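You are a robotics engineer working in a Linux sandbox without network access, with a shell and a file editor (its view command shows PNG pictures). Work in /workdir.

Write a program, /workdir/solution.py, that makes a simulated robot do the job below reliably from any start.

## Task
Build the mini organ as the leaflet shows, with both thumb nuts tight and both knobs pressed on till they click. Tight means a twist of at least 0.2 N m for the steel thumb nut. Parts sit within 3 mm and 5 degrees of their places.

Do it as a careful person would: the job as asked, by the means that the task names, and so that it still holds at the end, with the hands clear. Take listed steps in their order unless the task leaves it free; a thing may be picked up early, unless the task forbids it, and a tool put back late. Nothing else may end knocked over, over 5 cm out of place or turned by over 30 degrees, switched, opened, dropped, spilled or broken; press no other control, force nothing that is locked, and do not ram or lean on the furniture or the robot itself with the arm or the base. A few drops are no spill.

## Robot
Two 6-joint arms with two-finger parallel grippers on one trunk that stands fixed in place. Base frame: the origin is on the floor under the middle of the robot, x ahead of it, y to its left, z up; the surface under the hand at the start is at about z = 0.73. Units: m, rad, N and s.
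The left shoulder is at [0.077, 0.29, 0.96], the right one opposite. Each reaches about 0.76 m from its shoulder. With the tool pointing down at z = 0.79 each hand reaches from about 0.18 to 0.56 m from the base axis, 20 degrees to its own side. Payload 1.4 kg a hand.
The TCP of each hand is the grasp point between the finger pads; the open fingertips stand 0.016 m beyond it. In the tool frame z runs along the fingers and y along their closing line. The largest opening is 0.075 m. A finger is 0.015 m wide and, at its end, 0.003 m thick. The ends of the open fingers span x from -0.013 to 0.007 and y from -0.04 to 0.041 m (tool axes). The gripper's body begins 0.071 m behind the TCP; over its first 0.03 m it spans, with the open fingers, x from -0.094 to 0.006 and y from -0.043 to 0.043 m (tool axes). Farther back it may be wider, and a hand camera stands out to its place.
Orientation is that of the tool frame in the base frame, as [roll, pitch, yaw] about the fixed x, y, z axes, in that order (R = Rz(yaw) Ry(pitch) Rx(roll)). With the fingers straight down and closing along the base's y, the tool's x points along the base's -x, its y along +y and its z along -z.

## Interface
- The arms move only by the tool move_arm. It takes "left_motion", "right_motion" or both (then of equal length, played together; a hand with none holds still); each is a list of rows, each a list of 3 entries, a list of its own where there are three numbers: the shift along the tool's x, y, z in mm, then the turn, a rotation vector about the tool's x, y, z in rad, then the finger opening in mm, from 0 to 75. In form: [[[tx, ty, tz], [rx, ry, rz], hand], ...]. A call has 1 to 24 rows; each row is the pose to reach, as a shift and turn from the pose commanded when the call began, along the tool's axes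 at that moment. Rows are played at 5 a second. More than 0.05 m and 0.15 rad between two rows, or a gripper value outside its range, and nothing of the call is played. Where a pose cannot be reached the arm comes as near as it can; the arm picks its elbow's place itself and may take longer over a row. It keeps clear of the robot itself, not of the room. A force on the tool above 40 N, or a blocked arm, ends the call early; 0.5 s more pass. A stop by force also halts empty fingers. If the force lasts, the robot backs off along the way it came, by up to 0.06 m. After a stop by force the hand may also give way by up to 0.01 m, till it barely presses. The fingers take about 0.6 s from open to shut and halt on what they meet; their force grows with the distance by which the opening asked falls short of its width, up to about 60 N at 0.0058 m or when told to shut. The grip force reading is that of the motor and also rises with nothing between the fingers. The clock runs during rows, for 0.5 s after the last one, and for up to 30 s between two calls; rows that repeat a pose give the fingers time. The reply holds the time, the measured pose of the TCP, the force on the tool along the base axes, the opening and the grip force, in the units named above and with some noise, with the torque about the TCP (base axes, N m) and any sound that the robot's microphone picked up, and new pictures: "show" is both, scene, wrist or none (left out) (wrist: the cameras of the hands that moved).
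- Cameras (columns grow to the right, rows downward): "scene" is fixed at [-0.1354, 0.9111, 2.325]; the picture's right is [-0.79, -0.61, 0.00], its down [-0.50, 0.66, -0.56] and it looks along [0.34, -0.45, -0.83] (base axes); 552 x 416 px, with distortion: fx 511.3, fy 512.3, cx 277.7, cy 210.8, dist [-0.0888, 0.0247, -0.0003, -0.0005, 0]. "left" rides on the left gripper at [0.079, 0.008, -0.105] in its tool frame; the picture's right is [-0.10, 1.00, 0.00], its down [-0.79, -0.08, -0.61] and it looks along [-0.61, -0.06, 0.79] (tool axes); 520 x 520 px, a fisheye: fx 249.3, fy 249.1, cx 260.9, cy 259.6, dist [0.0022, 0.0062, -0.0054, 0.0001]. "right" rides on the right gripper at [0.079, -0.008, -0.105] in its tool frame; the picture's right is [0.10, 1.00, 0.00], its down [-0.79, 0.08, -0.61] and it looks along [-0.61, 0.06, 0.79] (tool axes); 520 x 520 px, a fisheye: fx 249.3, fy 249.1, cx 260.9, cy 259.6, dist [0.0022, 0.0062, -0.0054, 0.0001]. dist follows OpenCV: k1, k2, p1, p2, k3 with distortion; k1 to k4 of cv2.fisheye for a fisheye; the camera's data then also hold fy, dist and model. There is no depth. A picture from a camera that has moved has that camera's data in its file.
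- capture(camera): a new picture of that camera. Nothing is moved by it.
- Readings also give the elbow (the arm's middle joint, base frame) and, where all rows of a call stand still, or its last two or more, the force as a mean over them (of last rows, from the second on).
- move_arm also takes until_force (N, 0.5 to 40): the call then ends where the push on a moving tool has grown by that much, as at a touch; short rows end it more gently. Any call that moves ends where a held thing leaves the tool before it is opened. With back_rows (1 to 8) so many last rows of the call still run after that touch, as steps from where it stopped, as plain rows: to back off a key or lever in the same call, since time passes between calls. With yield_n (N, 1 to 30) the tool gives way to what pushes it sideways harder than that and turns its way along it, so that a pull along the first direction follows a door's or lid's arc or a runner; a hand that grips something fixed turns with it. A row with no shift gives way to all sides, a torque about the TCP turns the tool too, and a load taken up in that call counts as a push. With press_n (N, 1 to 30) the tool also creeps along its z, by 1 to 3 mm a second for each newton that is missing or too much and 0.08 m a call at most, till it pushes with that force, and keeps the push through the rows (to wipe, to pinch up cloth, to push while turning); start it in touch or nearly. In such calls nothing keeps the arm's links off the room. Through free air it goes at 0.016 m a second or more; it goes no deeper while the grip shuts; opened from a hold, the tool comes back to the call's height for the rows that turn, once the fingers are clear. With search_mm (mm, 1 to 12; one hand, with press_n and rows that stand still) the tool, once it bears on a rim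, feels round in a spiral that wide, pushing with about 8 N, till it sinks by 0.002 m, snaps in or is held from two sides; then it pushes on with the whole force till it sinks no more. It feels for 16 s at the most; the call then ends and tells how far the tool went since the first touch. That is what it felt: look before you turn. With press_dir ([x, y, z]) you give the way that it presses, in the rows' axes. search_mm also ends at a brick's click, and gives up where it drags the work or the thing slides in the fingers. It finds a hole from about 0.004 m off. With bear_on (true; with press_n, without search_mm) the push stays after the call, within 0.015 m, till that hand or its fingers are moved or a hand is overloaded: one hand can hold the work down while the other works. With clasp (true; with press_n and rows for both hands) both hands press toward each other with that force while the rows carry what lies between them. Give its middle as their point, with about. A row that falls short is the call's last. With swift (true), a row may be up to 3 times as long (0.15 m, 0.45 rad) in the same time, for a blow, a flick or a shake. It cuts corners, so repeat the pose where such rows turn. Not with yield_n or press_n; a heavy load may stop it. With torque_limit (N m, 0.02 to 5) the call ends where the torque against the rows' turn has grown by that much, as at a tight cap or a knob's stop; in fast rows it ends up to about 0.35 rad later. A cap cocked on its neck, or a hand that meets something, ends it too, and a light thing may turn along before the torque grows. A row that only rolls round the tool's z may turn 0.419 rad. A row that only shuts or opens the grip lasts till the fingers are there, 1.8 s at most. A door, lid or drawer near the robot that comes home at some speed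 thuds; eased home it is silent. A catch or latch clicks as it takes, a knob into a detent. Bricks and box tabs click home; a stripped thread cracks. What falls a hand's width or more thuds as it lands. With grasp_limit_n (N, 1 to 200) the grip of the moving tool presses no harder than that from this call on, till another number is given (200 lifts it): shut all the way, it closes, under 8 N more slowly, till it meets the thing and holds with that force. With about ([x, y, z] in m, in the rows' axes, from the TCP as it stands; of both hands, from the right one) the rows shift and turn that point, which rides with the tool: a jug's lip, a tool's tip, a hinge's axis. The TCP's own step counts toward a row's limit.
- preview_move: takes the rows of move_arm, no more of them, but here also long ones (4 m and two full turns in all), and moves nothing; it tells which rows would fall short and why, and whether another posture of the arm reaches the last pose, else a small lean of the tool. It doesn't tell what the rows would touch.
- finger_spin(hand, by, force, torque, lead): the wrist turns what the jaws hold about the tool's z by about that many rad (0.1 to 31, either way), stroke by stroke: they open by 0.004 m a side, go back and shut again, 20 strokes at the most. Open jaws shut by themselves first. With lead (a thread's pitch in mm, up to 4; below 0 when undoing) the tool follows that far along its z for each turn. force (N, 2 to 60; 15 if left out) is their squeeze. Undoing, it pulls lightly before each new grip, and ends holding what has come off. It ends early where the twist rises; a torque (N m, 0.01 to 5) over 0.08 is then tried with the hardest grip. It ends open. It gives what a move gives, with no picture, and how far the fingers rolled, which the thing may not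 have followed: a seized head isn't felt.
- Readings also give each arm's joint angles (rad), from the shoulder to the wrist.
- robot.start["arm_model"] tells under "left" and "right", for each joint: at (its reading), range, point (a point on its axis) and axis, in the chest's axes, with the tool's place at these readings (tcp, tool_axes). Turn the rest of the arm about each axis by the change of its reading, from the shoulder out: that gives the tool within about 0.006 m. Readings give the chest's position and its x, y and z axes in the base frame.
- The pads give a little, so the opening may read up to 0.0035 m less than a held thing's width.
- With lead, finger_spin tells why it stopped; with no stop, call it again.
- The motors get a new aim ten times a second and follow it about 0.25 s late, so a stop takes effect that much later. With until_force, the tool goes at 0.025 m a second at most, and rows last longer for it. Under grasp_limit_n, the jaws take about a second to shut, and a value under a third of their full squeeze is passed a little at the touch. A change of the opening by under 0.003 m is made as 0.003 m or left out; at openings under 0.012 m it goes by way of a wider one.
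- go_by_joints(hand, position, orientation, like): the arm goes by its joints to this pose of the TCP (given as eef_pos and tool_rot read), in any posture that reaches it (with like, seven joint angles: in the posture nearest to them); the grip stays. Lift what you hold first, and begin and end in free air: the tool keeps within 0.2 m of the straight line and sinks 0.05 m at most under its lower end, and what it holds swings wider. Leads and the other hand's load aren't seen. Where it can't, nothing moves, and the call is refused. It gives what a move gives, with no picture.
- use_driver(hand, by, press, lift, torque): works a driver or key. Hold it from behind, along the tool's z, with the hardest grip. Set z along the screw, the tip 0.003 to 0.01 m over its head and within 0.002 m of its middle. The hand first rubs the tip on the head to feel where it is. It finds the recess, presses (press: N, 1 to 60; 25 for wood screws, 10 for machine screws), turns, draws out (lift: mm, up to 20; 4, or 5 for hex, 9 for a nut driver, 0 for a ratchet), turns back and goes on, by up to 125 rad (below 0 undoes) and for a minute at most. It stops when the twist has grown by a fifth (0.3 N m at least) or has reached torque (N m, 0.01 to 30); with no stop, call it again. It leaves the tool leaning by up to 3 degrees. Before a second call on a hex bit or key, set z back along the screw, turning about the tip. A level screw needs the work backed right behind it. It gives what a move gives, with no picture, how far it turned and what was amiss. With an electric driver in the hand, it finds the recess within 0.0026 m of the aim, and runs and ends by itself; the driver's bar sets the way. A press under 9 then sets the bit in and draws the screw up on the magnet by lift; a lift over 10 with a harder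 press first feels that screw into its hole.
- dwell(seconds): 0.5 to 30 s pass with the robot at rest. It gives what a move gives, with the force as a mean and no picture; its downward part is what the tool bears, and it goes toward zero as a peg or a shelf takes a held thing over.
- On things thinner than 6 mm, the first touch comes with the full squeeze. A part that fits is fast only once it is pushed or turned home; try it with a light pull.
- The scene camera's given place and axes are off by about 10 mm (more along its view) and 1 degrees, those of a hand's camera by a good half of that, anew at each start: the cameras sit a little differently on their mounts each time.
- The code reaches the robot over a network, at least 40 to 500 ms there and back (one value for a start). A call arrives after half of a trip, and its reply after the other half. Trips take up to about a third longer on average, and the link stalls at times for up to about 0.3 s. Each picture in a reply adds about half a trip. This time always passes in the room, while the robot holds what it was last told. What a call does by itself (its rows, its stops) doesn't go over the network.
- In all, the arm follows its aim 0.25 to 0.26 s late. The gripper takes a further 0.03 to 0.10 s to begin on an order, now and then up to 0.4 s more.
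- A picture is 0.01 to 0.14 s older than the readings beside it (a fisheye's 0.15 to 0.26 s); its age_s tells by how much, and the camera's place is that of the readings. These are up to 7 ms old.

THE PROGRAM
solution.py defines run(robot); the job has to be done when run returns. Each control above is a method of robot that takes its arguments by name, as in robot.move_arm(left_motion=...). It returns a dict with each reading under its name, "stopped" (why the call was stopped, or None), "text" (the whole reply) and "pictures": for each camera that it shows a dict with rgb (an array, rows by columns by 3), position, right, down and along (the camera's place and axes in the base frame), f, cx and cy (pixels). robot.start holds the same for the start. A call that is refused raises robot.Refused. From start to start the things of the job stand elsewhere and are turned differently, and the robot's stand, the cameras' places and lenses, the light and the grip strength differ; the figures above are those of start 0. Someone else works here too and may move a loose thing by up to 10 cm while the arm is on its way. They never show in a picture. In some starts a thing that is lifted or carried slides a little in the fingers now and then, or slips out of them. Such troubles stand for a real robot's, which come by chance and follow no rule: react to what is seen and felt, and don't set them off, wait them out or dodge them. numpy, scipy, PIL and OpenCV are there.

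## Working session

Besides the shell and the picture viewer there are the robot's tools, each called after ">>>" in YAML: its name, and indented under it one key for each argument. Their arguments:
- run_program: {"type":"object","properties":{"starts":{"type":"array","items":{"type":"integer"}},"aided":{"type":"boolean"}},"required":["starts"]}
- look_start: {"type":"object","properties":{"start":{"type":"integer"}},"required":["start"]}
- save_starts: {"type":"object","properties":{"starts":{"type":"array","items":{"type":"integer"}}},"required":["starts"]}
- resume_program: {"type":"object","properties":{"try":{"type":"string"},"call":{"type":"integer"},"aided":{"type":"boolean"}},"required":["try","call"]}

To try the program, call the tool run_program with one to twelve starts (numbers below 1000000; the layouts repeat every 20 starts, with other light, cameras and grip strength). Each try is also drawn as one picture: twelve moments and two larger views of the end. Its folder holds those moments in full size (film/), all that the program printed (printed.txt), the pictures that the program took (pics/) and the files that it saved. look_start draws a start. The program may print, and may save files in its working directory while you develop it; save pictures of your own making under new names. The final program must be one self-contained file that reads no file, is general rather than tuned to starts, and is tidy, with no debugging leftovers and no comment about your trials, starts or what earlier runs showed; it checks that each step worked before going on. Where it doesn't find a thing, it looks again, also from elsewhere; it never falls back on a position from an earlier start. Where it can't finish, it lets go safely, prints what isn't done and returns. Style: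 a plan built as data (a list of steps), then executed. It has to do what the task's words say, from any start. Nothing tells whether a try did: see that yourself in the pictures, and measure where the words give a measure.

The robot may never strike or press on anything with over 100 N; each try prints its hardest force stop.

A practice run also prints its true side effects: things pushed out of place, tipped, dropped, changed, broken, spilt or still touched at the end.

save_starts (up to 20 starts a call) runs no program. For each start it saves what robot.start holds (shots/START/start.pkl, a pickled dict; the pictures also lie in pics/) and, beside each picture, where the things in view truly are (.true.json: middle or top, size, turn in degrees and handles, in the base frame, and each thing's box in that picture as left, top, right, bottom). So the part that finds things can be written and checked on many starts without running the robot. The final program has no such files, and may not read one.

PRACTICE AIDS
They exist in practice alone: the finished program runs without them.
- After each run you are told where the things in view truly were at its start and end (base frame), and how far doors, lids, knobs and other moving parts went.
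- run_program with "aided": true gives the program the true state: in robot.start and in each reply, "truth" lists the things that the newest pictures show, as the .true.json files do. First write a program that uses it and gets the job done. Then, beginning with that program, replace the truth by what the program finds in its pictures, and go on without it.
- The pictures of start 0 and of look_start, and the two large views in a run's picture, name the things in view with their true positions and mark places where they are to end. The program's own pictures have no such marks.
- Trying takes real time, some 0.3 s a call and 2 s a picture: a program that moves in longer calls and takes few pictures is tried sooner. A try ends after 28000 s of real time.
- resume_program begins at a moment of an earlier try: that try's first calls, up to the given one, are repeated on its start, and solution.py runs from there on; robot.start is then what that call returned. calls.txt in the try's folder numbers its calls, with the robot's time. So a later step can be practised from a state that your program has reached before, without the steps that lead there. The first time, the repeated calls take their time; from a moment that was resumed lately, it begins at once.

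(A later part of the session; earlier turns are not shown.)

>>> run_program:
  starts: [42,43,46,48,49,50,52,54,56,57,58,59]

```text
start 42: the program ran to its end; ended at 1522 s after 580 calls; force stops 0; side effects: none; picture: runs/013_start42/film.png
truly, at the start (base frame, m): mini organ case middle [0.535, 0.023, 0.769], turned -90.0 degrees; loose white key middle [0.585, 0.26, 0.746], turned -91.0 degrees; loose white key middle [0.409, 0.26, 0.746], turned -90.0 degrees; loose white key middle [0.585, 0.428, 0.746], turned -92.0 degrees; loose white key middle [0.409, 0.203, 0.746], turned -88.0 degrees; loose white key middle [0.585, 0.315, 0.746], turned -88.0 degrees; loose white key middle [0.585, 0.204, 0.746], turned -89.0 degrees; loose white key middle [0.416, 0.315, 0.746], turned 76.0 degrees; loose white key middle [0.585, 0.372, 0.746], turned -90.0 degrees; loose black key middle [0.386, -0.152, 0.751], turned -92.0 degrees; loose black key middle [0.386, -0.2, 0.751], turned -89.0 degrees; loose black key middle [0.4, -0.247, 0.751], turned -105.0 degrees; loose black key middle [0.408, -0.328, 0.751], turned -112.0 degrees; loose black key middle [0.364, -0.397, 0.751], turned -83.0 degrees; contact strip middle [0.383, 0.008, 0.742], turned -64.0 degrees; encoder circuit board middle [0.503, -0.222, 0.763], turned -90.0 degrees
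truly, at the end (base frame, m): mini organ case middle [0.404, -0.024, 0.769], turned -88.0 degrees; loose white key middle [0.39, -0.012, 0.764], turned -88.0 degrees; loose white key middle [0.389, 0.034, 0.764], turned -89.0 degrees; loose white key middle [0.392, -0.083, 0.764], turned -88.0 degrees; loose white key middle [0.388, 0.057, 0.764], turned -89.0 degrees; loose white key middle [0.39, -0.036, 0.764], turned -88.0 degrees; loose white key middle [0.391, -0.059, 0.764], turned -88.0 degrees; loose white key middle [0.389, 0.011, 0.764], turned -89.0 degrees; loose white key middle [0.393, -0.105, 0.764], turned -88.0 degrees; loose black key middle [0.412, 0.023, 0.769], turned -89.0 degrees; loose black key middle [0.414, -0.023, 0.769], turned -89.0 degrees; loose black key middle [0.412, 0.046, 0.769], turned -89.0 degrees; loose black key middle [0.414, -0.047, 0.769], turned -88.0 degrees; loose black key middle [0.415, -0.07, 0.769], turned -89.0 degrees; top cover middle [0.465, -0.023, 0.785], turned -88.0 degrees; steel thumb nut middle [0.468, -0.128, 0.798], turned -155.0 degrees
Trouble with "put black key 3 on its pins": the black key does not go on
The organ is built.
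calls 580 t 1521.5 cpu 135

start 43: the program ran to its end; ended at 1426 s after 480 calls; force stops 0; side effects: none; picture: runs/013_start43/film.png
truly, at the start (base frame, m): mini organ case middle [0.535, -0.027, 0.769], turned -90.0 degrees; loose white key middle [0.585, 0.21, 0.746], turned -91.0 degrees; loose white key middle [0.409, 0.21, 0.746], turned -90.0 degrees; loose white key middle [0.626, 0.382, 0.746], turned 95.0 degrees; loose white key middle [0.409, 0.153, 0.746], turned -88.0 degrees; loose white key middle [0.668, 0.272, 0.746], turned -90.0 degrees; loose white key middle [0.585, 0.154, 0.746], turned -89.0 degrees; loose white key middle [0.403, 0.271, 0.746], turned -82.0 degrees; loose white key middle [0.688, 0.313, 0.745], turned 91.0 degrees; loose black key middle [0.363, -0.197, 0.751], turned -112.0 degrees; loose black key middle [0.551, -0.414, 0.751], turned -11.0 degrees; loose black key middle [0.386, -0.298, 0.751], turned -91.0 degrees; loose black key middle [0.36, -0.38, 0.751], turned -6.0 degrees; loose black key middle [0.438, -0.431, 0.751], turned -10.0 degrees; contact strip middle [0.38, -0.027, 0.742], turned -90.0 degrees; encoder circuit board middle [0.495, -0.261, 0.763], turned -96.0 degrees
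truly, at the end (base frame, m): mini organ case middle [0.414, -0.025, 0.769], turned -90.0 degrees; loose white key middle [0.4, -0.013, 0.764], turned -90.0 degrees; loose white key middle [0.4, 0.034, 0.764], turned -90.0 degrees; loose white key middle [0.4, -0.082, 0.764], turned -90.0 degrees; loose white key middle [0.4, 0.057, 0.764], turned -90.0 degrees; loose white key middle [0.4, -0.06, 0.764], turned -90.0 degrees; loose white key middle [0.4, -0.037, 0.764], turned -90.0 degrees; loose white key middle [0.4, 0.011, 0.764], turned -90.0 degrees; loose white key middle [0.4, -0.106, 0.764], turned -90.0 degrees; loose black key middle [0.423, 0.046, 0.769], turned -89.0 degrees; loose black key middle [0.424, -0.071, 0.769], turned -89.0 degrees; loose black key middle [0.423, 0.022, 0.769], turned -90.0 degrees; loose black key middle [0.423, -0.024, 0.769], turned -90.0 degrees; loose black key middle [0.424, -0.048, 0.769], turned -90.0 degrees; encoder circuit board middle [0.486, -0.024, 0.777], turned -90.0 degrees; top cover middle [0.474, -0.024, 0.785], turned -90.0 degrees
The organ is built.
calls 480 t 1426.0 cpu 106

start 46: the program ran to its end; ended at 1177 s after 452 calls; force stops 0; side effects: none; picture: runs/013_start46/film.png
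truly, at the start (base frame, m): mini organ case middle [0.435, -0.077, 0.769], turned -90.0 degrees; loose white key middle [0.485, 0.16, 0.746], turned -91.0 degrees; loose white key middle [0.309, 0.16, 0.746], turned -90.0 degrees; loose white key middle [0.568, 0.35, 0.746], turned -71.0 degrees; loose white key middle [0.309, 0.104, 0.746], turned -88.0 degrees; loose white key middle [0.485, 0.216, 0.746], turned -88.0 degrees; loose white key middle [0.485, 0.104, 0.746], turned -89.0 degrees; loose white key middle [0.367, 0.269, 0.746], turned -8.0 degrees; loose white key middle [0.485, 0.272, 0.746], turned -90.0 degrees; loose black key middle [0.328, -0.243, 0.751], turned -67.0 degrees; loose black key middle [0.286, -0.3, 0.751], turned -89.0 degrees; loose black key middle [0.286, -0.348, 0.751], turned -91.0 degrees; loose black key middle [0.296, -0.392, 0.751], turned 106.0 degrees; loose black key middle [0.458, -0.386, 0.751], turned -1.0 degrees; contact strip middle [0.28, -0.077, 0.742], turned -90.0 degrees; encoder circuit board middle [0.403, -0.322, 0.763], turned -90.0 degrees
truly, at the end (base frame, m): mini organ case middle [0.36, -0.084, 0.769], turned -91.0 degrees; loose white key middle [0.348, -0.002, 0.764], turned -91.0 degrees; loose white key middle [0.345, -0.118, 0.764], turned -91.0 degrees; loose white key middle [0.345, -0.142, 0.764], turned -91.0 degrees; loose white key middle [0.347, -0.072, 0.764], turned -91.0 degrees; loose white key middle [0.346, -0.095, 0.764], turned -92.0 degrees; loose white key middle [0.347, -0.025, 0.764], turned -92.0 degrees; loose white key middle [0.346, -0.048, 0.764], turned -91.0 degrees; loose white key middle [0.344, -0.165, 0.764], turned -91.0 degrees; loose black key middle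 [0.371, -0.014, 0.769], turned -91.0 degrees; loose black key middle [0.369, -0.084, 0.769], turned -91.0 degrees; loose black key middle [0.369, -0.107, 0.769], turned -91.0 degrees; loose black key middle [0.368, -0.13, 0.769], turned -91.0 degrees; loose black key middle [0.37, -0.037, 0.769], turned -92.0 degrees; encoder circuit board middle [0.432, -0.085, 0.777], turned -91.0 degrees; top cover middle [0.421, -0.085, 0.785], turned -91.0 degrees
The organ is built.
calls 452 t 1177.4 cpu 108

start 48: the program ran to its end; ended at 858 s after 375 calls; force stops 0; side effects: none; picture: runs/013_start48/film.png
truly, at the start (base frame, m): mini organ case middle [0.385, 0.073, 0.769], turned -90.0 degrees; loose white key middle [0.435, 0.31, 0.746], turned -91.0 degrees; loose white key middle [0.259, 0.31, 0.746], turned -90.0 degrees; loose white key middle [0.433, 0.485, 0.746], turned 66.0 degrees; loose white key middle [0.238, 0.237, 0.746], turned -98.0 degrees; loose white key middle [0.433, 0.366, 0.746], turned 83.0 degrees; loose white key middle [0.435, 0.254, 0.746], turned -89.0 degrees; loose white key middle [0.259, 0.366, 0.746], turned -92.0 degrees; loose white key middle [0.435, 0.422, 0.746], turned -90.0 degrees; loose black key middle [0.187, 0.114, 0.751], turned 21.0 degrees; loose black key middle [0.264, -0.137, 0.751], turned -130.0 degrees; loose black key middle [0.212, -0.297, 0.751], turned 91.0 degrees; loose black key middle [0.236, -0.246, 0.751], turned -88.0 degrees; loose black key middle [0.351, -0.296, 0.751], turned -100.0 degrees; contact strip middle [0.23, 0.073, 0.742], turned -90.0 degrees; encoder circuit board middle [0.345, -0.194, 0.763], turned 103.0 degrees
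truly, at the end (base frame, m): mini organ case middle [0.385, 0.073, 0.769], turned -90.0 degrees; loose white key middle [0.372, 0.154, 0.764], turned -90.0 degrees; loose white key middle [0.372, 0.061, 0.764], turned -90.0 degrees; loose white key middle [0.371, 0.015, 0.764], turned -90.0 degrees; loose white key middle [0.372, 0.085, 0.764], turned -90.0 degrees; loose white key middle [0.371, 0.037, 0.764], turned -90.0 degrees; loose white key middle [0.371, 0.131, 0.764], turned -90.0 degrees; loose white key middle [0.371, 0.108, 0.764], turned -90.0 degrees; loose white key middle [0.371, -0.009, 0.764], turned -90.0 degrees; loose black key middle [0.187, 0.114, 0.751], turned 21.0 degrees; loose black key middle [0.395, 0.119, 0.769], turned -90.0 degrees; loose black key middle [0.394, 0.05, 0.769], turned -90.0 degrees; loose black key middle [0.395, 0.073, 0.769], turned -90.0 degrees; loose black key middle [0.394, 0.143, 0.769], turned -90.0 degrees; encoder circuit board middle [0.457, 0.073, 0.777], turned 90.0 degrees; top cover middle [0.471, -0.207, 0.744], turned 104.0 degrees
Trouble with "put the A key on its pins": the D/G/A key could not be taken up
Trouble with "put black key 5 on its pins": row 8 steps farther than a row can; nothing moved
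Trouble with "put black key 5 on its pins": row 8 steps farther than a row can; nothing moved
Trouble with "put black key 5 on its pins": row 8 steps farther than a row can; nothing moved
FAILED put black key 5 on its pins
Trouble with "put the cover on": row 8 steps farther than a row can; nothing moved
Trouble with "put the cover on": row 8 steps farther than a row can; nothing moved
Trouble with "put the cover on": row 8 steps farther than a row can; nothing moved
FAILED put the cover on
Trouble with "screw the left thumb nut tight": row 8 steps farther than a row can; nothing moved
Trouble with "screw the left thumb nut tight": row 8 steps farther than a row can; nothing moved
Trouble with "screw the left thumb nut tight": row 8 steps farther than a row can; nothing moved
FAILED screw the left thumb nut tight
Trouble with "screw the right thumb nut tight": row 8 steps farther than a row can; nothing moved
Trouble with "screw the right thumb nut tight": row 8 steps farther than a row can; nothing moved
Trouble with "screw the right thumb nut tight": row 8 steps farther than a row can; nothing moved
FAILED screw the right thumb nut tight
Trouble with "press the left knob on": row 8 steps farther than a row can; nothing moved
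Trouble with "press the left knob on": row 8 steps farther than a row can; nothing moved
Trouble with "press the left knob on": row 8 steps farther than a row can; nothing moved
FAILED press the left knob on
Trouble with "press the right knob on": row 8 steps farther than a row can; nothing moved
Trouble with "press the right knob on": row 8 steps farther than a row can; nothing moved
Trouble with "press the right knob on": row 8 steps farther than a row can; nothing moved
FAILED press the right knob on
The organ is built.
calls 357 t 856.0 cpu 118

start 49: the program ran to its end; ended at 1625 s after 573 calls; force stops 0; side effects: none; picture: runs/013_start49/film.png
truly, at the start (base frame, m): mini organ case middle [0.399, 0.069, 0.769], turned -90.0 degrees; loose white key middle [0.449, 0.306, 0.746], turned -91.0 degrees; loose white key middle [0.273, 0.306, 0.746], turned -90.0 degrees; loose white key middle [0.4, 0.479, 0.746], turned 70.0 degrees; loose white key middle [0.273, 0.249, 0.746], turned -88.0 degrees; loose white key middle [0.449, 0.362, 0.746], turned -88.0 degrees; loose white key middle [0.449, 0.25, 0.746], turned -89.0 degrees; loose white key middle [0.273, 0.362, 0.746], turned -91.0 degrees; loose white key middle [0.448, 0.418, 0.746], turned -90.0 degrees; loose black key middle [0.197, 0.091, 0.751], turned 179.0 degrees; loose black key middle [0.325, -0.346, 0.751], turned -85.0 degrees; loose black key middle [0.318, -0.252, 0.751], turned 1.0 degrees; loose black key middle [0.301, -0.132, 0.751], turned -28.0 degrees; loose black key middle [0.411, -0.228, 0.751], turned -7.0 degrees; contact strip middle [0.24, -0.009, 0.742], turned 94.0 degrees; encoder circuit board middle [0.368, -0.176, 0.763],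 turned -90.0 degrees
truly, at the end (base frame, m): mini organ case middle [0.364, 0.066, 0.769], turned -91.0 degrees; loose white key middle [0.353, 0.148, 0.764], turned -92.0 degrees; loose white key middle [0.349, 0.031, 0.764], turned -91.0 degrees; loose white key middle [0.348, 0.008, 0.764], turned -91.0 degrees; loose white key middle [0.35, 0.078, 0.764], turned -92.0 degrees; loose white key middle [0.35, 0.055, 0.764], turned -91.0 degrees; loose white key middle [0.352, 0.125, 0.764], turned -91.0 degrees; loose white key middle [0.352, 0.102, 0.764], turned -91.0 degrees; loose white key middle [0.348, -0.015, 0.764], turned -91.0 degrees; loose black key middle [0.197, 0.091, 0.751], turned 179.0 degrees; loose black key middle [0.373, 0.043, 0.769], turned -91.0 degrees; loose black key middle [0.373, 0.067, 0.769], turned -92.0 degrees; loose black key middle [0.375, 0.136, 0.769], turned -91.0 degrees; loose black key middle [0.375, 0.113, 0.769], turned -91.0 degrees; encoder circuit board middle [0.437, 0.065, 0.777], turned -91.0 degrees; top cover middle [0.426, 0.064, 0.785], turned -91.0 degrees
Trouble with "put black key 1 on its pins": the black key does not go on
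Trouble with "put black key 5 on its pins": no black key is to be seen
Trouble with "put black key 5 on its pins": no black key is to be seen
Trouble with "put black key 5 on its pins": no black key is to be seen
FAILED put black key 5 on its pins
The organ is built.
calls 573 t 1624.7 cpu 187

start 50: the program ran to its end; ended at 1543 s after 589 calls; force stops 0; side effects: none; picture: runs/013_start50/film.png
truly, at the start (base frame, m): mini organ case middle [0.485, -0.027, 0.769], turned -90.0 degrees; loose white key middle [0.535, 0.21, 0.746], turned -91.0 degrees; loose white key middle [0.359, 0.21, 0.746], turned -90.0 degrees; loose white key middle [0.512, 0.412, 0.746], turned -100.0 degrees; loose white key middle [0.359, 0.153, 0.746], turned -88.0 degrees; loose white key middle [0.535, 0.265, 0.746], turned -88.0 degrees; loose white key middle [0.535, 0.154, 0.746], turned -89.0 degrees; loose white key middle [0.339, 0.423, 0.742], turned -92.0 degrees; loose white key middle [0.535, 0.322, 0.746], turned -90.0 degrees; loose black key middle [0.336, -0.202, 0.751], turned -92.0 degrees; loose black key middle [0.336, -0.25, 0.751], turned -89.0 degrees; loose black key middle [0.391, -0.437, 0.751], turned -87.0 degrees; loose black key middle [0.462, -0.348, 0.751], turned 103.0 degrees; loose black key middle [0.311, -0.341, 0.751], turned 3.0 degrees; contact strip middle [0.369, -0.077, 0.742], turned 91.0 degrees; encoder circuit board middle [0.46, -0.234, 0.763], turned -82.0 degrees
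truly, at the end (base frame, m): mini organ case middle [0.362, -0.012, 0.769], turned -91.0 degrees; loose white key middle [0.348, 0.0, 0.764], turned -91.0 degrees; loose white key middle [0.349, 0.046, 0.764], turned -90.0 degrees; loose white key middle [0.348, -0.07, 0.764], turned -90.0 degrees; loose white key middle [0.349, 0.07, 0.764], turned -90.0 degrees; loose white key middle [0.348, -0.024, 0.764], turned -91.0 degrees; loose white key middle [0.348, -0.047, 0.764], turned -90.0 degrees; loose white key middle [0.348, 0.023, 0.764], turned -91.0 degrees; loose white key middle [0.348, -0.094, 0.764], turned -90.0 degrees; loose black key middle [0.373, 0.058, 0.769], turned -90.0 degrees; loose black key middle [0.372, 0.034, 0.769], turned -91.0 degrees; loose black key middle [0.372, -0.036, 0.769], turned -90.0 degrees; loose black key middle [0.375, -0.175, 0.751], turned -90.0 degrees; loose black key middle [0.372, -0.012, 0.769], turned -90.0 degrees; encoder circuit board middle [0.434, -0.013, 0.777], turned 89.0 degrees; top cover middle [0.423, -0.013, 0.785], turned -91.0 degrees
Trouble with "draw the case within reach": the knob has slipped out of the fingers
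Trouble with "put black key 5 on its pins": the black key does not go on
Trouble with "put black key 5 on its pins": the black key does not go on
Trouble with "put black key 5 on its pins": the black key does not go on
FAILED put black key 5 on its pins
Trouble with "screw the left thumb nut tight": the nut has slipped out of the fingers
Trouble with "screw the right thumb nut tight": the nut does not go on
The organ is built.
calls 589 t 1542.6 cpu 146

start 52: the program ran to its end; ended at 242 s after 129 calls; force stops 0; side effects: none; picture: runs/013_start52/film.png
truly, at the start (base frame, m): mini organ case middle [0.385, 0.023, 0.769], turned -90.0 degrees; loose white key middle [0.435, 0.26, 0.746], turned -91.0 degrees; loose white key middle [0.259, 0.26, 0.746], turned -90.0 degrees; loose white key middle [0.436, 0.442, 0.746], turned 94.0 degrees; loose white key middle [0.24, 0.209, 0.746], turned 102.0 degrees; loose white key middle [0.435, 0.315, 0.746], turned -88.0 degrees; loose white key middle [0.435, 0.204, 0.746], turned -89.0 degrees; loose white key middle [0.234, 0.325, 0.746], turned 74.0 degrees; loose white key middle [0.487, 0.364, 0.746], turned 90.0 degrees; loose black key middle [0.236, -0.152, 0.751], turned -92.0 degrees; loose black key middle [0.219, -0.292, 0.751], turned -73.0 degrees; loose black key middle [0.236, -0.248, 0.751], turned -91.0 degrees; loose black key middle [0.229, -0.39, 0.751], turned 91.0 degrees; loose black key middle [0.403, -0.215, 0.751], turned 7.0 degrees; contact strip middle [0.23, 0.023, 0.742], turned -90.0 degrees; encoder circuit board middle [0.342, -0.293, 0.763], turned 92.0 degrees
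truly, at the end (base frame, m): mini organ case middle [0.351, 0.008, 0.769], turned -91.0 degrees; loose white key middle [0.435, 0.26, 0.746], turned -91.0 degrees; loose white key middle [0.259, 0.26, 0.746], turned -90.0 degrees; loose white key middle [0.436, 0.442, 0.746], turned 94.0 degrees; loose white key middle [0.24, 0.209, 0.746], turned 102.0 degrees; loose white key middle [0.435, 0.315, 0.746], turned -88.0 degrees; loose white key middle [0.435, 0.204, 0.746], turned -89.0 degrees; loose white key middle [0.234, 0.325, 0.746], turned 74.0 degrees; loose white key middle [0.487, 0.364, 0.746], turned 90.0 degrees; loose black key middle [0.236, -0.152, 0.751], turned -92.0 degrees; loose black key middle [0.219, -0.292, 0.751], turned -73.0 degrees; loose black key middle [0.236, -0.248, 0.751], turned -91.0 degrees; loose black key middle [0.229, -0.39, 0.751], turned 91.0 degrees; loose black key middle [0.403, -0.215, 0.751], turned 7.0 degrees; contact strip middle [0.23, 0.023, 0.742], turned -90.0 degrees; encoder circuit board middle [0.422, 0.006, 0.777], turned 90.0 degrees
3 on its pins": row 6 steps farther than a row can; nothing moved
Trouble with "put black key 3 on its pins": row 6 steps farther than a row can; nothing moved
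Trouble with "put black key 3 on its pins": row 6 steps farther than a row can; nothing moved
FAILED put black key 3 on its pins
Trouble with "put black key 4 on its pins": row 6 steps farther than a row can; nothing moved
Trouble with "put black key 4 on its pins": row 6 steps farther than a row can; nothing moved
Trouble with "put black key 4 on its pins": row 6 steps farther than a row can; nothing moved
FAILED put black key 4 on its pins
Trouble with "put black key 5 on its pins": row 6 steps farther than a row can; nothing moved
Trouble with "put black key 5 on its pins": row 6 steps farther than a row can; nothing moved
Trouble with "put black key 5 on its pins": row 6 steps farther than a row can; nothing moved
FAILED put black key 5 on its pins
Trouble with "put the cover on": row 6 steps farther than a row can; nothing moved
Trouble with "put the cover on": row 6 steps farther than a row can; nothing moved
Trouble with "put the cover on": row 6 steps farther than a row can; nothing moved
FAILED put the cover on
Trouble with "screw the left thumb nut tight": row 6 steps farther than a row can; nothing moved
Trouble with "screw the left thumb nut tight": row 6 steps farther than a row can; nothing moved
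Trouble with "screw the left thumb nut tight": row 6 steps farther than a row can; nothing moved
FAILED screw the left thumb nut tight
Trouble with "screw the right thumb nut tight": row 6 steps farther than a row can; nothing moved
Trouble with "screw the right thumb nut tight": row 6 steps farther than a row can; nothing moved
Trouble with "screw the right thumb nut tight": row 6 steps farther than a row can; nothing moved
FAILED screw the right thumb nut tight
Trouble with "press the left knob on": row 6 steps farther than a row can; nothing moved
Trouble with "press the left knob on": row 6 steps farther than a row can; nothing moved
Trouble with "press the left knob on": row 6 steps farther than a row can; nothing moved
FAILED press the left knob on
Trouble with "press the right knob on": row 6 steps farther than a row can; nothing moved
Trouble with "press the right knob on": row 6 steps farther than a row can; nothing moved
Trouble with "press the right knob on": row 6 steps farther than a row can; nothing moved
FAILED press the right knob on
The organ is built.
calls 72 t 242.4 cpu 56

start 54: the program ran to its end; ended at 1641 s after 561 calls; force stops 0; side effects: none; picture: runs/013_start54/film.png
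truly, at the start (base frame, m): mini organ case middle [0.385, -0.027, 0.769], turned -90.0 degrees; loose white key middle [0.435, 0.21, 0.746], turned -91.0 degrees; loose white key middle [0.259, 0.21, 0.746], turned -90.0 degrees; loose white key middle [0.462, 0.421, 0.742], turned -87.0 degrees; loose white key middle [0.259, 0.154, 0.746], turned -88.0 degrees; loose white key middle [0.435, 0.265, 0.746], turned -88.0 degrees; loose white key middle [0.435, 0.154, 0.746], turned -89.0 degrees; loose white key middle [0.281, 0.289, 0.746], turned -64.0 degrees; loose white key middle [0.498, 0.335, 0.746], turned 89.0 degrees; loose black key middle [0.236, -0.202, 0.751], turned -92.0 degrees; loose black key middle [0.236, -0.25, 0.751], turned -89.0 degrees; loose black key middle [0.236, -0.298, 0.751], turned -91.0 degrees; loose black key middle [0.31, -0.428, 0.751], turned -11.0 degrees; loose black key middle [0.215, -0.425, 0.751], turned 38.0 degrees; contact strip middle [0.231, -0.089, 0.742], turned -110.0 degrees; encoder circuit board middle [0.353, -0.272, 0.763], turned -90.0 degrees
truly, at the end (base frame, m): mini organ case middle [0.349, -0.005, 0.769], turned -90.0 degrees; loose white key middle [0.335, 0.077, 0.764], turned -90.0 degrees; loose white key middle [0.335, -0.04, 0.764], turned -90.0 degrees; loose white key middle [0.336, -0.063, 0.764], turned -90.0 degrees; loose white key middle [0.335, 0.007, 0.764], turned -90.0 degrees; loose white key middle [0.336, -0.016, 0.764], turned -90.0 degrees; loose white key middle [0.335, 0.054, 0.764], turned -90.0 degrees; loose white key middle [0.335, 0.03, 0.764], turned -90.0 degrees; loose white key middle [0.336, -0.086, 0.764], turned -90.0 degrees; loose black key middle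 [0.359, 0.042, 0.769], turned -90.0 degrees; loose black key middle [0.359, -0.004, 0.769], turned -90.0 degrees; loose black key middle [0.359, -0.028, 0.769], turned -90.0 degrees; loose black key middle [0.359, 0.065, 0.769], turned -90.0 degrees; loose black key middle [0.36, -0.051, 0.769], turned -90.0 degrees; encoder circuit board middle [0.422, -0.004, 0.777], turned -89.0 degrees; top cover middle [0.41, -0.005, 0.785], turned -89.0 degrees
Trouble with "put black key 4 on its pins": the black key does not go on
Trouble with "press the right knob on": no knob is to be seen
Trouble with "press the right knob on": no knob is to be seen
Trouble with "press the right knob on": no knob is to be seen
FAILED press the right knob on
The organ is built.
calls 561 t 1641.2 cpu 197

start 56: the program ran to its end; ended at 1280 s after 436 calls; force stops 0; side effects: none; picture: runs/013_start56/film.png
truly, at the start (base frame, m): mini organ case middle [0.397, -0.021, 0.769], turned -90.0 degrees; loose white key middle [0.449, 0.216, 0.746], turned -91.0 degrees; loose white key middle [0.273, 0.217, 0.746], turned -90.0 degrees; loose white key middle [0.45, 0.384, 0.746], turned -92.0 degrees; loose white key middle [0.273, 0.16, 0.746], turned -89.0 degrees; loose white key middle [0.449, 0.271, 0.746], turned -89.0 degrees; loose white key middle [0.449, 0.159, 0.746], turned -90.0 degrees; loose white key middle [0.273, 0.273, 0.746], turned -92.0 degrees; loose white key middle [0.45, 0.328, 0.746], turned -90.0 degrees; loose black key middle [0.27, -0.178, 0.751], turned 99.0 degrees; loose black key middle [0.247, -0.243, 0.751], turned -89.0 degrees; loose black key middle [0.246, -0.377, 0.751], turned -105.0 degrees; loose black key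 middle [0.257, -0.449, 0.751], turned -124.0 degrees; loose black key middle [0.389, -0.412, 0.751], turned -1.0 degrees; contact strip middle [0.224, -0.044, 0.742], turned -81.0 degrees; encoder circuit board middle [0.326, -0.311, 0.763], turned -94.0 degrees
truly, at the end (base frame, m): mini organ case middle [0.37, -0.006, 0.769], turned -92.0 degrees; loose white key middle [0.358, 0.076, 0.764], turned -92.0 degrees; loose white key middle [0.355, -0.04, 0.764], turned -91.0 degrees; loose white key middle [0.357, 0.029, 0.764], turned -92.0 degrees; loose white key middle [0.356, 0.006, 0.764], turned -92.0 degrees; loose white key middle [0.356, -0.016, 0.764], turned -92.0 degrees; loose white key middle [0.357, 0.053, 0.764], turned -91.0 degrees; loose white key middle [0.354, -0.063, 0.764], turned -91.0 degrees; loose white key middle [0.353, -0.087, 0.764], turned -91.0 degrees; loose black key middle [0.377, -0.053, 0.769], turned -91.0 degrees; loose black key middle [0.378, -0.005, 0.769], turned -91.0 degrees; loose black key middle [0.378, -0.029, 0.769], turned -91.0 degrees; loose black key middle [0.38, 0.041, 0.769], turned -92.0 degrees; loose black key middle [0.381, 0.064, 0.769], turned -91.0 degrees; contact strip middle [0.34, -0.006, 0.752], turned 89.0 degrees; encoder circuit board middle [0.442, -0.008, 0.777], turned -92.0 degrees
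The organ is built.
calls 436 t 1280.1 cpu 112

start 57: the program ran to its end; ended at 1284 s after 445 calls; force stops 0; side effects: none; picture: runs/013_start57/film.png
truly, at the start (base frame, m): mini organ case middle [0.485, 0.073, 0.769], turned -90.0 degrees; loose white key middle [0.535, 0.31, 0.746], turned -91.0 degrees; loose white key middle [0.359, 0.31, 0.746], turned -90.0 degrees; loose white key middle [0.535, 0.478, 0.746], turned -92.0 degrees; loose white key middle [0.336, 0.231, 0.746], turned -81.0 degrees; loose white key middle [0.535, 0.365, 0.746], turned -88.0 degrees; loose white key middle [0.535, 0.254, 0.746], turned -89.0 degrees; loose white key middle [0.31, 0.44, 0.746], turned 8.0 degrees; loose white key middle [0.535, 0.422, 0.746], turned -90.0 degrees; loose black key middle [0.336, -0.102, 0.751], turned -92.0 degrees; loose black key middle [0.336, -0.15, 0.751], turned -89.0 degrees; loose black key middle [0.336, -0.198, 0.751], turned -91.0 degrees; loose black key middle [0.31, -0.283, 0.751], turned 35.0 degrees; loose black key middle [0.413, -0.23, 0.751], turned 1.0 degrees; contact strip middle [0.311, 0.057, 0.742], turned -104.0 degrees; encoder circuit board middle [0.498, -0.185, 0.763], turned -102.0 degrees
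truly, at the end (base frame, m): mini organ case middle [0.372, 0.053, 0.769], turned -91.0 degrees; loose white key middle [0.359, 0.066, 0.764], turned -91.0 degrees; loose white key middle [0.36, 0.112, 0.764], turned -92.0 degrees; loose white key middle [0.357, -0.004, 0.764], turned -91.0 degrees; loose white key middle [0.36, 0.135, 0.764], turned -91.0 degrees; loose white key middle [0.358, 0.018, 0.764], turned -91.0 degrees; loose white key middle [0.358, 0.042, 0.764], turned -91.0 degrees; loose white key middle [0.359, 0.089, 0.764], turned -92.0 degrees; loose white key middle [0.357, -0.028, 0.764], turned -91.0 degrees; loose black key middle [0.383, 0.123, 0.769], turned -91.0 degrees; loose black key middle [0.383, 0.1, 0.769], turned -91.0 degrees; loose black key middle [0.382, 0.053, 0.769], turned -91.0 degrees; loose black key middle [0.38, 0.006, 0.769], turned -91.0 degrees; loose black key middle [0.381, 0.03, 0.769], turned -91.0 degrees; encoder circuit board middle [0.444, 0.052, 0.777], turned -91.0 degrees; top cover middle [0.434, 0.051, 0.785], turned -91.0 degrees
Trouble with "put black key 4 on its pins": the black key does not go on
The organ is built.
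calls 445 t 1283.8 cpu 96

start 58: the program ran to its end; ended at 1720 s after 648 calls; force stops 0; side effects: none; picture: runs/013_start58/film.png
truly, at the start (base frame, m): mini organ case middle [0.535, 0.073, 0.769], turned -90.0 degrees; loose white key middle [0.585, 0.31, 0.746], turned -91.0 degrees; loose white key middle [0.427, 0.538, 0.74], turned 4.0 degrees; loose white key middle [0.585, 0.478, 0.746], turned -92.0 degrees; loose white key middle [0.409, 0.253, 0.746], turned -88.0 degrees; loose white key middle [0.585, 0.365, 0.746], turned -88.0 degrees; loose white key middle [0.585, 0.254, 0.746], turned -89.0 degrees; loose white key middle [0.384, 0.358, 0.746], turned 93.0 degrees; loose white key middle [0.585, 0.422, 0.746], turned -90.0 degrees; loose black key middle [0.371, -0.08, 0.751], turned -130.0 degrees; loose black key middle [0.386, -0.15, 0.751], turned -89.0 degrees; loose black key middle [0.385, -0.207, 0.751], turned 56.0 degrees; loose black key middle [0.403, -0.346, 0.751], turned -113.0 degrees; loose black key middle [0.386, -0.294, 0.751], turned -90.0 degrees; contact strip middle [0.38, 0.073, 0.742], turned -90.0 degrees; encoder circuit board middle [0.503, -0.172, 0.763], turned -90.0 degrees
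truly, at the end (base frame, m): mini organ case middle [0.411, 0.008, 0.769], turned -92.0 degrees; loose white key middle [0.397, 0.02, 0.763], turned -91.0 degrees; loose white key middle [0.396, -0.026, 0.763], turned -91.0 degrees; loose white key middle [0.395, -0.05, 0.763], turned -91.0 degrees; loose white key middle [0.399, 0.09, 0.763], turned -91.0 degrees; loose white key middle [0.396, -0.003, 0.763], turned -92.0 degrees; loose white key middle [0.398, 0.067, 0.763], turned -91.0 degrees; loose white key middle [0.397, 0.044, 0.763], turned -91.0 degrees; loose white key middle [0.394, -0.073, 0.763], turned -91.0 degrees; loose black key middle [0.422, 0.078, 0.768], turned -91.0 degrees; loose black key middle [0.421, 0.054, 0.768], turned -91.0 degrees; loose black key middle [0.418, -0.039, 0.768], turned -91.0 degrees; loose black key middle [0.419, -0.016, 0.768], turned -91.0 degrees; loose black key middle [0.42, 0.009, 0.768], turned -92.0 degrees; contact strip middle [0.48, -0.301, 0.742], turned -90.0 degrees; encoder circuit board middle [0.483, 0.007, 0.777], turned 88.0 degrees
Trouble with "lay the contact strip in": the strip does not go on
Trouble with "lay the contact strip in": the strip does not go on
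Trouble with "lay the contact strip in": the strip does not go on
FAILED lay the contact strip in
Trouble with "screw the right thumb nut tight": the nut has slipped out of the fingers
Trouble with "screw the right thumb nut tight": the nut cannot be reached
Trouble with "screw the right thumb nut tight": the nut cannot be reached
FAILED screw the right thumb nut tight
Not done: press the left knob on; press the right knob on
calls 648 t 1719.4 cpu 200

start 59: the program ran to its end; ended at 1725 s after 641 calls; force stops 0; side effects: none; picture: runs/013_start59/film.png
truly, at the start (base frame, m): mini organ case middle [0.487, 0.026, 0.769], turned -91.0 degrees; loose white key middle [0.54, 0.262, 0.746], turned -92.0 degrees; loose white key middle [0.364, 0.265, 0.746], turned -91.0 degrees; loose white key middle [0.62, 0.43, 0.746], turned 97.0 degrees; loose white key middle [0.363, 0.208, 0.746], turned -89.0 degrees; loose white key middle [0.541, 0.317, 0.746], turned -89.0 degrees; loose white key middle [0.539, 0.206, 0.746], turned -90.0 degrees; loose white key middle [0.363, 0.331, 0.746], turned 93.0 degrees; loose white key middle [0.676, 0.324, 0.738], turned -28.0 degrees; loose black key middle [0.273, 0.015, 0.751], turned 171.0 degrees; loose black key middle [0.379, -0.28, 0.751], turned -82.0 degrees; loose black key middle [0.305, -0.195, 0.751], turned 116.0 degrees; loose black key middle [0.426, -0.406, 0.751], turned -87.0 degrees; loose black key middle [0.347, -0.366, 0.751], turned 162.0 degrees; contact strip middle [0.332, 0.028, 0.742], turned -91.0 degrees; encoder circuit board middle [0.451, -0.219, 0.763], turned -91.0 degrees
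truly, at the end (base frame, m): mini organ case middle [0.362, 0.009, 0.769], turned -91.0 degrees; loose white key middle [0.348, 0.021, 0.764], turned -91.0 degrees; loose white key middle [0.349, 0.068, 0.764], turned -91.0 degrees; loose white key middle [0.346, -0.049, 0.764], turned -91.0 degrees; loose white key middle [0.349, 0.091, 0.764], turned -91.0 degrees; loose white key middle [0.347, -0.002, 0.764], turned -91.0 degrees; loose white key middle [0.348, -0.025, 0.764], turned -91.0 degrees; loose white key middle [0.349, 0.045, 0.764], turned -91.0 degrees; loose white key middle [0.346, -0.072, 0.764], turned -91.0 degrees; loose black key middle [0.372, 0.079, 0.769], turned -91.0 degrees; loose black key middle [0.372, 0.056, 0.769], turned -91.0 degrees; loose black key middle [0.37, -0.037, 0.769], turned -91.0 degrees; loose black key middle [0.371, 0.009, 0.769], turned -91.0 degrees; loose black key middle [0.371, -0.013, 0.769], turned -91.0 degrees; encoder circuit board middle [0.434, 0.008, 0.777], turned -91.0 degrees; top cover middle [0.422, 0.009, 0.785], turned -91.0 degrees
Trouble with "put black key 1 on its pins": the black key does not go on
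Trouble with "press the right knob on": the knob does not go on
Trouble with "press the right knob on": the knob does not go on
Trouble with "press the right knob on": the knob does not go on
FAILED press the right knob on
The organ is built.
calls 641 t 1724.6 cpu 141
```

```bash
cd /workdir; ls runs/013_start46 runs/013_start46/film | head -50 | tr '\n' ' '; cp -r src src_013; cat dev/n.sh; grep -A200 "STEP screw the left" runs/013_start46/notes.txt | grep -v "pick\|shut" | cut -c1-130 | head -110
```

```text
runs/013_start46: calls.txt film film.png notes.txt pics printed.txt rec.pkl snap_0019.pkl snap_0040.pkl snap_0052.pkl snap_0062.pkl snap_0075.pkl snap_0088.pkl snap_0099.pkl snap_0110.pkl snap_0131.pkl snap_0143.pkl snap_0170.pkl snap_0194.pkl snap_0204.pkl snap_0215.pkl snap_0226.pkl snap_0236.pkl snap_0259.pkl snap_0271.pkl snap_0323.pkl snap_0401.pkl snap_0423.pkl snap_0451.pkl snap_0452.pkl solution.py  runs/013_start46/film: 00_0s.png 01_43s.png 02_89s.png 03_138s.png 04_196s.png 05_281s.png 06_400s.png 07_555s.png 08_763s.png 09_894s.png 10_1051s.png 11_1177s.png #!/bin/bash
# usage: n.sh run from to
awk -v a=${2:-0} -v b=${3:-99999} '($1+0>=a && $1+0<=b) || $1+0==0' /workdir/runs/$1/notes.txt | sed 's/  */ /g; s/\[ /[/g; s/ \]/]/g; s/| .*_eef_pos.*//; s/-0\. /0 /g; s/\. / /g; s/True/T/g; s/False/F/g; s/\(\.[0-9]\)[0-9]\{4,\}/\1/g' | cut -c1-${W:-190}
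271   692 STEP screw the left thumb nut tight
271   692 PLAN ('nut', [272.0, 313.0], 'left', 'cost 0.0', [0.0, 0.0, 4.0], 'pitch 0', False)
278   715 carry TT [ 0.  -0.2 -0.3  0.2  0.2 -0. ] at [-0.2  0.5 35.8  0.1  0.   0.1]
279   717 carry TT [ 0.  -0.2 -0.4  0.3  0.3 -0. ] at [-22.  -11.4   9.9   0.4   0.1   0.2]
281   720 carry TT [ 0.  -0.2 -0.4  0.4  0.4 -0. ] at [-21.4 -11.9  -1.3   0.2   0.2  -0.2]
281   720 touch 74.40003954987276 [1.4, -2.1, 2.2]
283   724 carry TT [ 0.6 -0.2  0.6  0.5  0.6  0. ] at [-0.1  0.3 11.4  0.3  0.2  0.1]
285   727 carry TT [ 0.6 -0.3  0.5  0.6  0.6 -0. ] at [-0.  -0.1  5.7  0.1  0.1 -0. ]
285   727 touch 80.5303890184573 [2.3, -1.2, 3.9]
287   730 STROKES left 1.3831853071796036 -2.2168146928203836
288   733 NUT [-0.2  0.   5. ] [353.1 -84.6] -1.4577605306114199
289   738 stroke twist 0.03 gap 22.6 [0.5 0.1 2.1]
290   742 NUT [-0.1 -0.   4.5] [353.1 -84.6] -1.457453374980403
291   746 stroke twist 0.04 gap 24.2 [0.6 0.6 2. ]
292   750 NUT [-0.1 -0.   4.2] [353.1 -84.6] -1.4578726292304902
293   755 stroke twist -0.01 gap 22.6 [1.5 1.5 4.1]
294   758 NUT [-0.  -0.1  3.9] [353.1 -84.6] -1.458407358112024
295   763 stroke twist -0.03 gap 24.6 [1.1 0.5 2.4]
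296   767 NUT [ 0.  -0.1  3.3] [353.1 -84.6] -1.4590180212040733
297   771 stroke twist 0.02 gap 23.0 [1.  0.9 2.2]
298   775 NUT [ 0.1 -0.1  2.8] [353.1 -84.6] -1.4590678989676389
299   780 stroke twist 0.05 gap 24.2 [1.1 0.3 2.7]
300   783 NUT [ 0.1 -0.1  2.4] [353.1 -84.6] -1.4593857663771834
301   788 stroke twist 0.01 gap 22.6 [1.3 1.5 1.5]
302   792 NUT [ 0.1 -0.2  1.9] [353.1 -84.6] -1.4596514886117777
303   796 stroke twist -0.01 gap 24.6 [1.  1.1 2.2]
304   800 NUT [ 0.1 -0.2  1.3] [353.1 -84.6] -1.4600563085623655
305   804 stroke twist 0.00 gap 22.6 [1.4 1.6 2. ]
306   808 NUT [ 0.2 -0.2  1. ] [353.1 -84.6] -1.4603212892211983
308   815 slow True twist 0.00 gap 23.8 [-1.6, 1.7, 7.3]
310   819 NUT [ 0.2 -0.2  0.8] [353.1 -84.6] -1.4603241636442141
312   827 slow True twist 0.01 gap 23.0 [1.3, -0.6, 7.0]
314   831 NUT [ 0.2 -0.2  0.3] [353.1 -84.6] -1.4603716006360457
316   839 STOP move_arm stopped in row 24 (left hand): the torque grew by the amount asked; the commanded pose is now the measured
316   839 slow False twist 0.01 gap 22.6 [0.5, 0.1, -0.1]
317   840 lean twist 0.23 gap 22.6 turned 0.04
318   841 lean twist 0.32 gap 22.6 turned 0.10
319   842 lean twist 0.37 gap 22.6 turned 0.16
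320   844 lean twist 0.45 gap 22.6 turned 0.22
323   847 STEP screw the right thumb nut tight
323   847 PLAN ('nut on its side', [260.0, 378.0], 'left', 'cost 5.1', [-0.0, 2.0, 8.0], 'pitch -28', [336.0, 112.0])
330   872 carry FT [ 0.  -0.9  1.2 -0.2 -0.   0. ]
334   878 PLAN ('nut', [334.0, 112.0], 'right', 'cost 1.0', [0.0, 0.0, 4.0], 'pitch 0', False)
343   905 carry TT [-0.5 -1.   1.4 -0.  -0.   0. ] at [-0.1 -1.2 36.6 -0.3 -0.3  0.2]
344   907 carry TT [-0.5 -1.   1.5 -0.  -0.1  0. ] at [-0.2 23.9 10.2 -0.1 -0.   0.1]
346   910 carry TT [-0.5 -1.1  1.7  0.  -0.1  0. ] at [-0.6 24.7 -0.9  0.1  0.1  0.2]
346   910 touch 72.7110323268746 [-0.9, -0.7, 2.7]
348   914 carry TT [-0.7 -1.5  2.4  0.1 -0.3  0.1] at [-0.7  0.8 11.6  0.2  0.2 -0. ]
350   917 carry TT [-0.7 -1.5  2.4  0.1 -0.3  0.1] at [-0.3 -0.5  5.9  0.1 -0.1 -0. ]
350   917 touch 78.81799343846387 [-0.2, 1.4, 3.3]
352   919 STROKES right 2.183185307179601 -1.4168146928203864
353   921 NUT [ 0.1 -0.   3.6] [353.1 -84.6] -1.4697850655281972
354   926 stroke twist 0.10 gap 23.0 [1.5 0.2 3.6]
355   930 NUT [ 0.1 -0.1  2.9] [353.1 -84.6] -1.47000185767844
356   934 stroke twist 0.02 gap 24.2 [1.  1.1 2.5]
357   938 NUT [ 0.1 -0.1  2.3] [353.1 -84.6] -1.4699431088107442
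358   942 stroke twist 0.01 gap 22.6 [1.2 1.  2.1]
359   946 NUT [ 0.1 -0.1  1.6] [353.1 -84.6] -1.469693069713118
360   950 stroke twist 0.02 gap 24.6 [1.1 1.  2. ]
361   954 NUT [ 0.1 -0.1  2.1] [353.1 -84.6] -1.4694690283444198
362   959 stroke twist 0.02 gap 23.0 [1.  0.8 2. ]
363   962 NUT [ 0.1 -0.1  1.8] [353.1 -84.6] -1.469065035808226
364   967 stroke twist 0.03 gap 24.2 [1.2 0.2 2.6]
365   971 NUT [ 0.1 -0.1  1.5] [353.1 -84.6] -1.4697445683754238
366   975 stroke twist 0.05 gap 23.0 [1.4 0.7 2.5]
367   979 NUT [ 0.2 -0.1  0.9] [353.1 -84.6] -1.4697461507127545
369   986 slow True twist 0.02 gap 23.8 [0.7, 1.9, 7.8]
371   990 NUT [ 0.2 -0.1  0.1] [353.1 -84.6] -1.4685704971643285
373   998 slow True twist 0.02 gap 23.4 [1.0, 0.3, 8.3]
375  1002 NUT [ 0.2 -0.1 -0.4] [353.1 -84.6] -1.4677864807994185
377  1010 slow True twist 0.05 gap 22.2 [2.4, 0.9, 8.0]
379  1014 NUT [ 0.1 -0.2 -0.9] [353.1 -84.6] -1.4667288287115876
381  1021 slow True twist 0.03 gap 23.8 [-1.8, -0.5, 6.7]
383  1025 NUT [ 0.2 -0.2 -0.8] [353.1 -84.6] -1.4684126997743814
385  1034 slow True twist 0.02 gap 23.4 [1.7, 1.0, 8.0]
387  1038 NUT [ 0.2 -0.2 -1.2] [353.1 -84.6] -1.4684437383994164
389  1046 slow True twist 0.01 gap 22.2 [-0.6, 0.5, 6.8]
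391  1050 NUT [ 0.2 -0.1 -1.4] [353.1 -84.6] -1.4687648089159338
393  1054 STOP move_arm stopped in row 6 (right hand): the torque grew by the amount asked; the commanded pose is now the measured
393  1054 slow False twist -0.04 gap 23.8 [1.0, 0.1, 0.1]
394  1055 lean twist 0.21 gap 23.8 turned 0.03
395  1057 lean twist 0.29 gap 23.8 turned 0.09
396  1058 lean twist 0.24 gap 23.8 turned 0.16
397  1059 lean twist 0.37 gap 23.8 turned 0.22
398  1060 lean twist 0.44 gap 23.8 turned 0.28
401  1064 STEP press the left knob on
401  1064 PLAN ('knob', [386.0, -483.0], 'right', 'cost 0.0', [0.0, 0.0, 4.0], 'pitch 0', False)
407  1081 carry TF [-0.1 -0.   0.4  0.   0.1 -0. ] at [-0.3  3.7 40.7  0.1 -0.6 -0.2]
408  1083 carry TF [-0.1 -0.   0.1  0.   0.1 -0. ] at [ 0.1 -0.1 13.5 -0.2  0.1  0.1]
409  1085 carry TF [-0.1 -0.   0.1  0.   0.1 -0. ] at [ 1.  -1.4  9.4 -0.5 -0.1  0. ]
409  1085 NOT ON knob [1.4 1.  9.4]
411  1088 carry TF [-0.1 -0.   0.  -0.   0.1 -0. ] at [ 0.9  0.3 14.  -0.4 -0.1 -0.1]
412  1089 carry TF [-0.1 -0.  -0.   0.   0.2 -0. ] at [ 0.2  0.4 13.6  0.1  0.2 -0.1]
413  1091 carry TF [-0.1 -0.  -0.   0.   0.2 -0. ] at [ 1.1 -1.3  9.4 -0.3 -0.1 -0.1]
413  1091 NOT ON knob [1.3 1.1 9.4]
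415  1094 carry TF [-0.1 -0.  -0.1  0.   0.2 -0. ] at [ 2.2 -1.3 15.3 -0.3 -0.4 -0.1]
416  1096 carry TF [-0.1 -0.  -0.1  0.   0.2 -0. ] at [ 0.5 -0.  11.8  0.1  0.2  0.2]
417  1097 carry TF [-0.  -0.  -0.1  0.1  0.2 -0. ] at [ 0.2  0.  11.5  0.2  0.2  0.2]
418  1099 carry TF [-0.  -0.  -0.2  0.   0.2 -0. ] at [ 0.2 -1.4 10.9 -0.1 -0.1 -0. ]
419  1101 carry TF [-0.1 -0.  -0.2  0.   0.3 -0. ] at [-0.5 -1.4  0.3 -0.3 -0.1 -0.1]
420  1103 SOUND heard: snap
420  1103 pushed [1.4, 0.8, 17.6] snap
423  1108 SEATED knob True [-0.  -0.7 -0.2  0.3 -0.  -0. ]
423  1108 STEP press the right knob on
423  1108 PLAN ('knob', [311.0, 200.0], 'left', 'cost 2.2', [0.0, 0.0, 4.0], 'pitch 0', [360.0, 88.0])
429  1128 carry TF [ 0.1 -0.9  1.6 -0.2  0.1 -0. ]
432  1134 PLAN ('knob', [360.0, 88.0], 'right', 'cost 0.0', [0.0, 0.0, 4.0], 'pitch 0', False)
439  1154 carry TF [-0.6  0.2 -1.  -0.1  0.   0.1] at [-2.4  2.5 37.3  0.1 -0.  -0.1]
440  1155 carry TF [-0.5  0.2 -0.9 -0.2  0.1  0.1] at [ 0.   1.6 13.9 -0.1 -0.1 -0.1]
441  1157 carry TF [-0.5  0.1 -0.8 -0.3  0.2  0.1] at [ 0.6 -0.6 11.9 -0.2 -0.3 -0.1]
```

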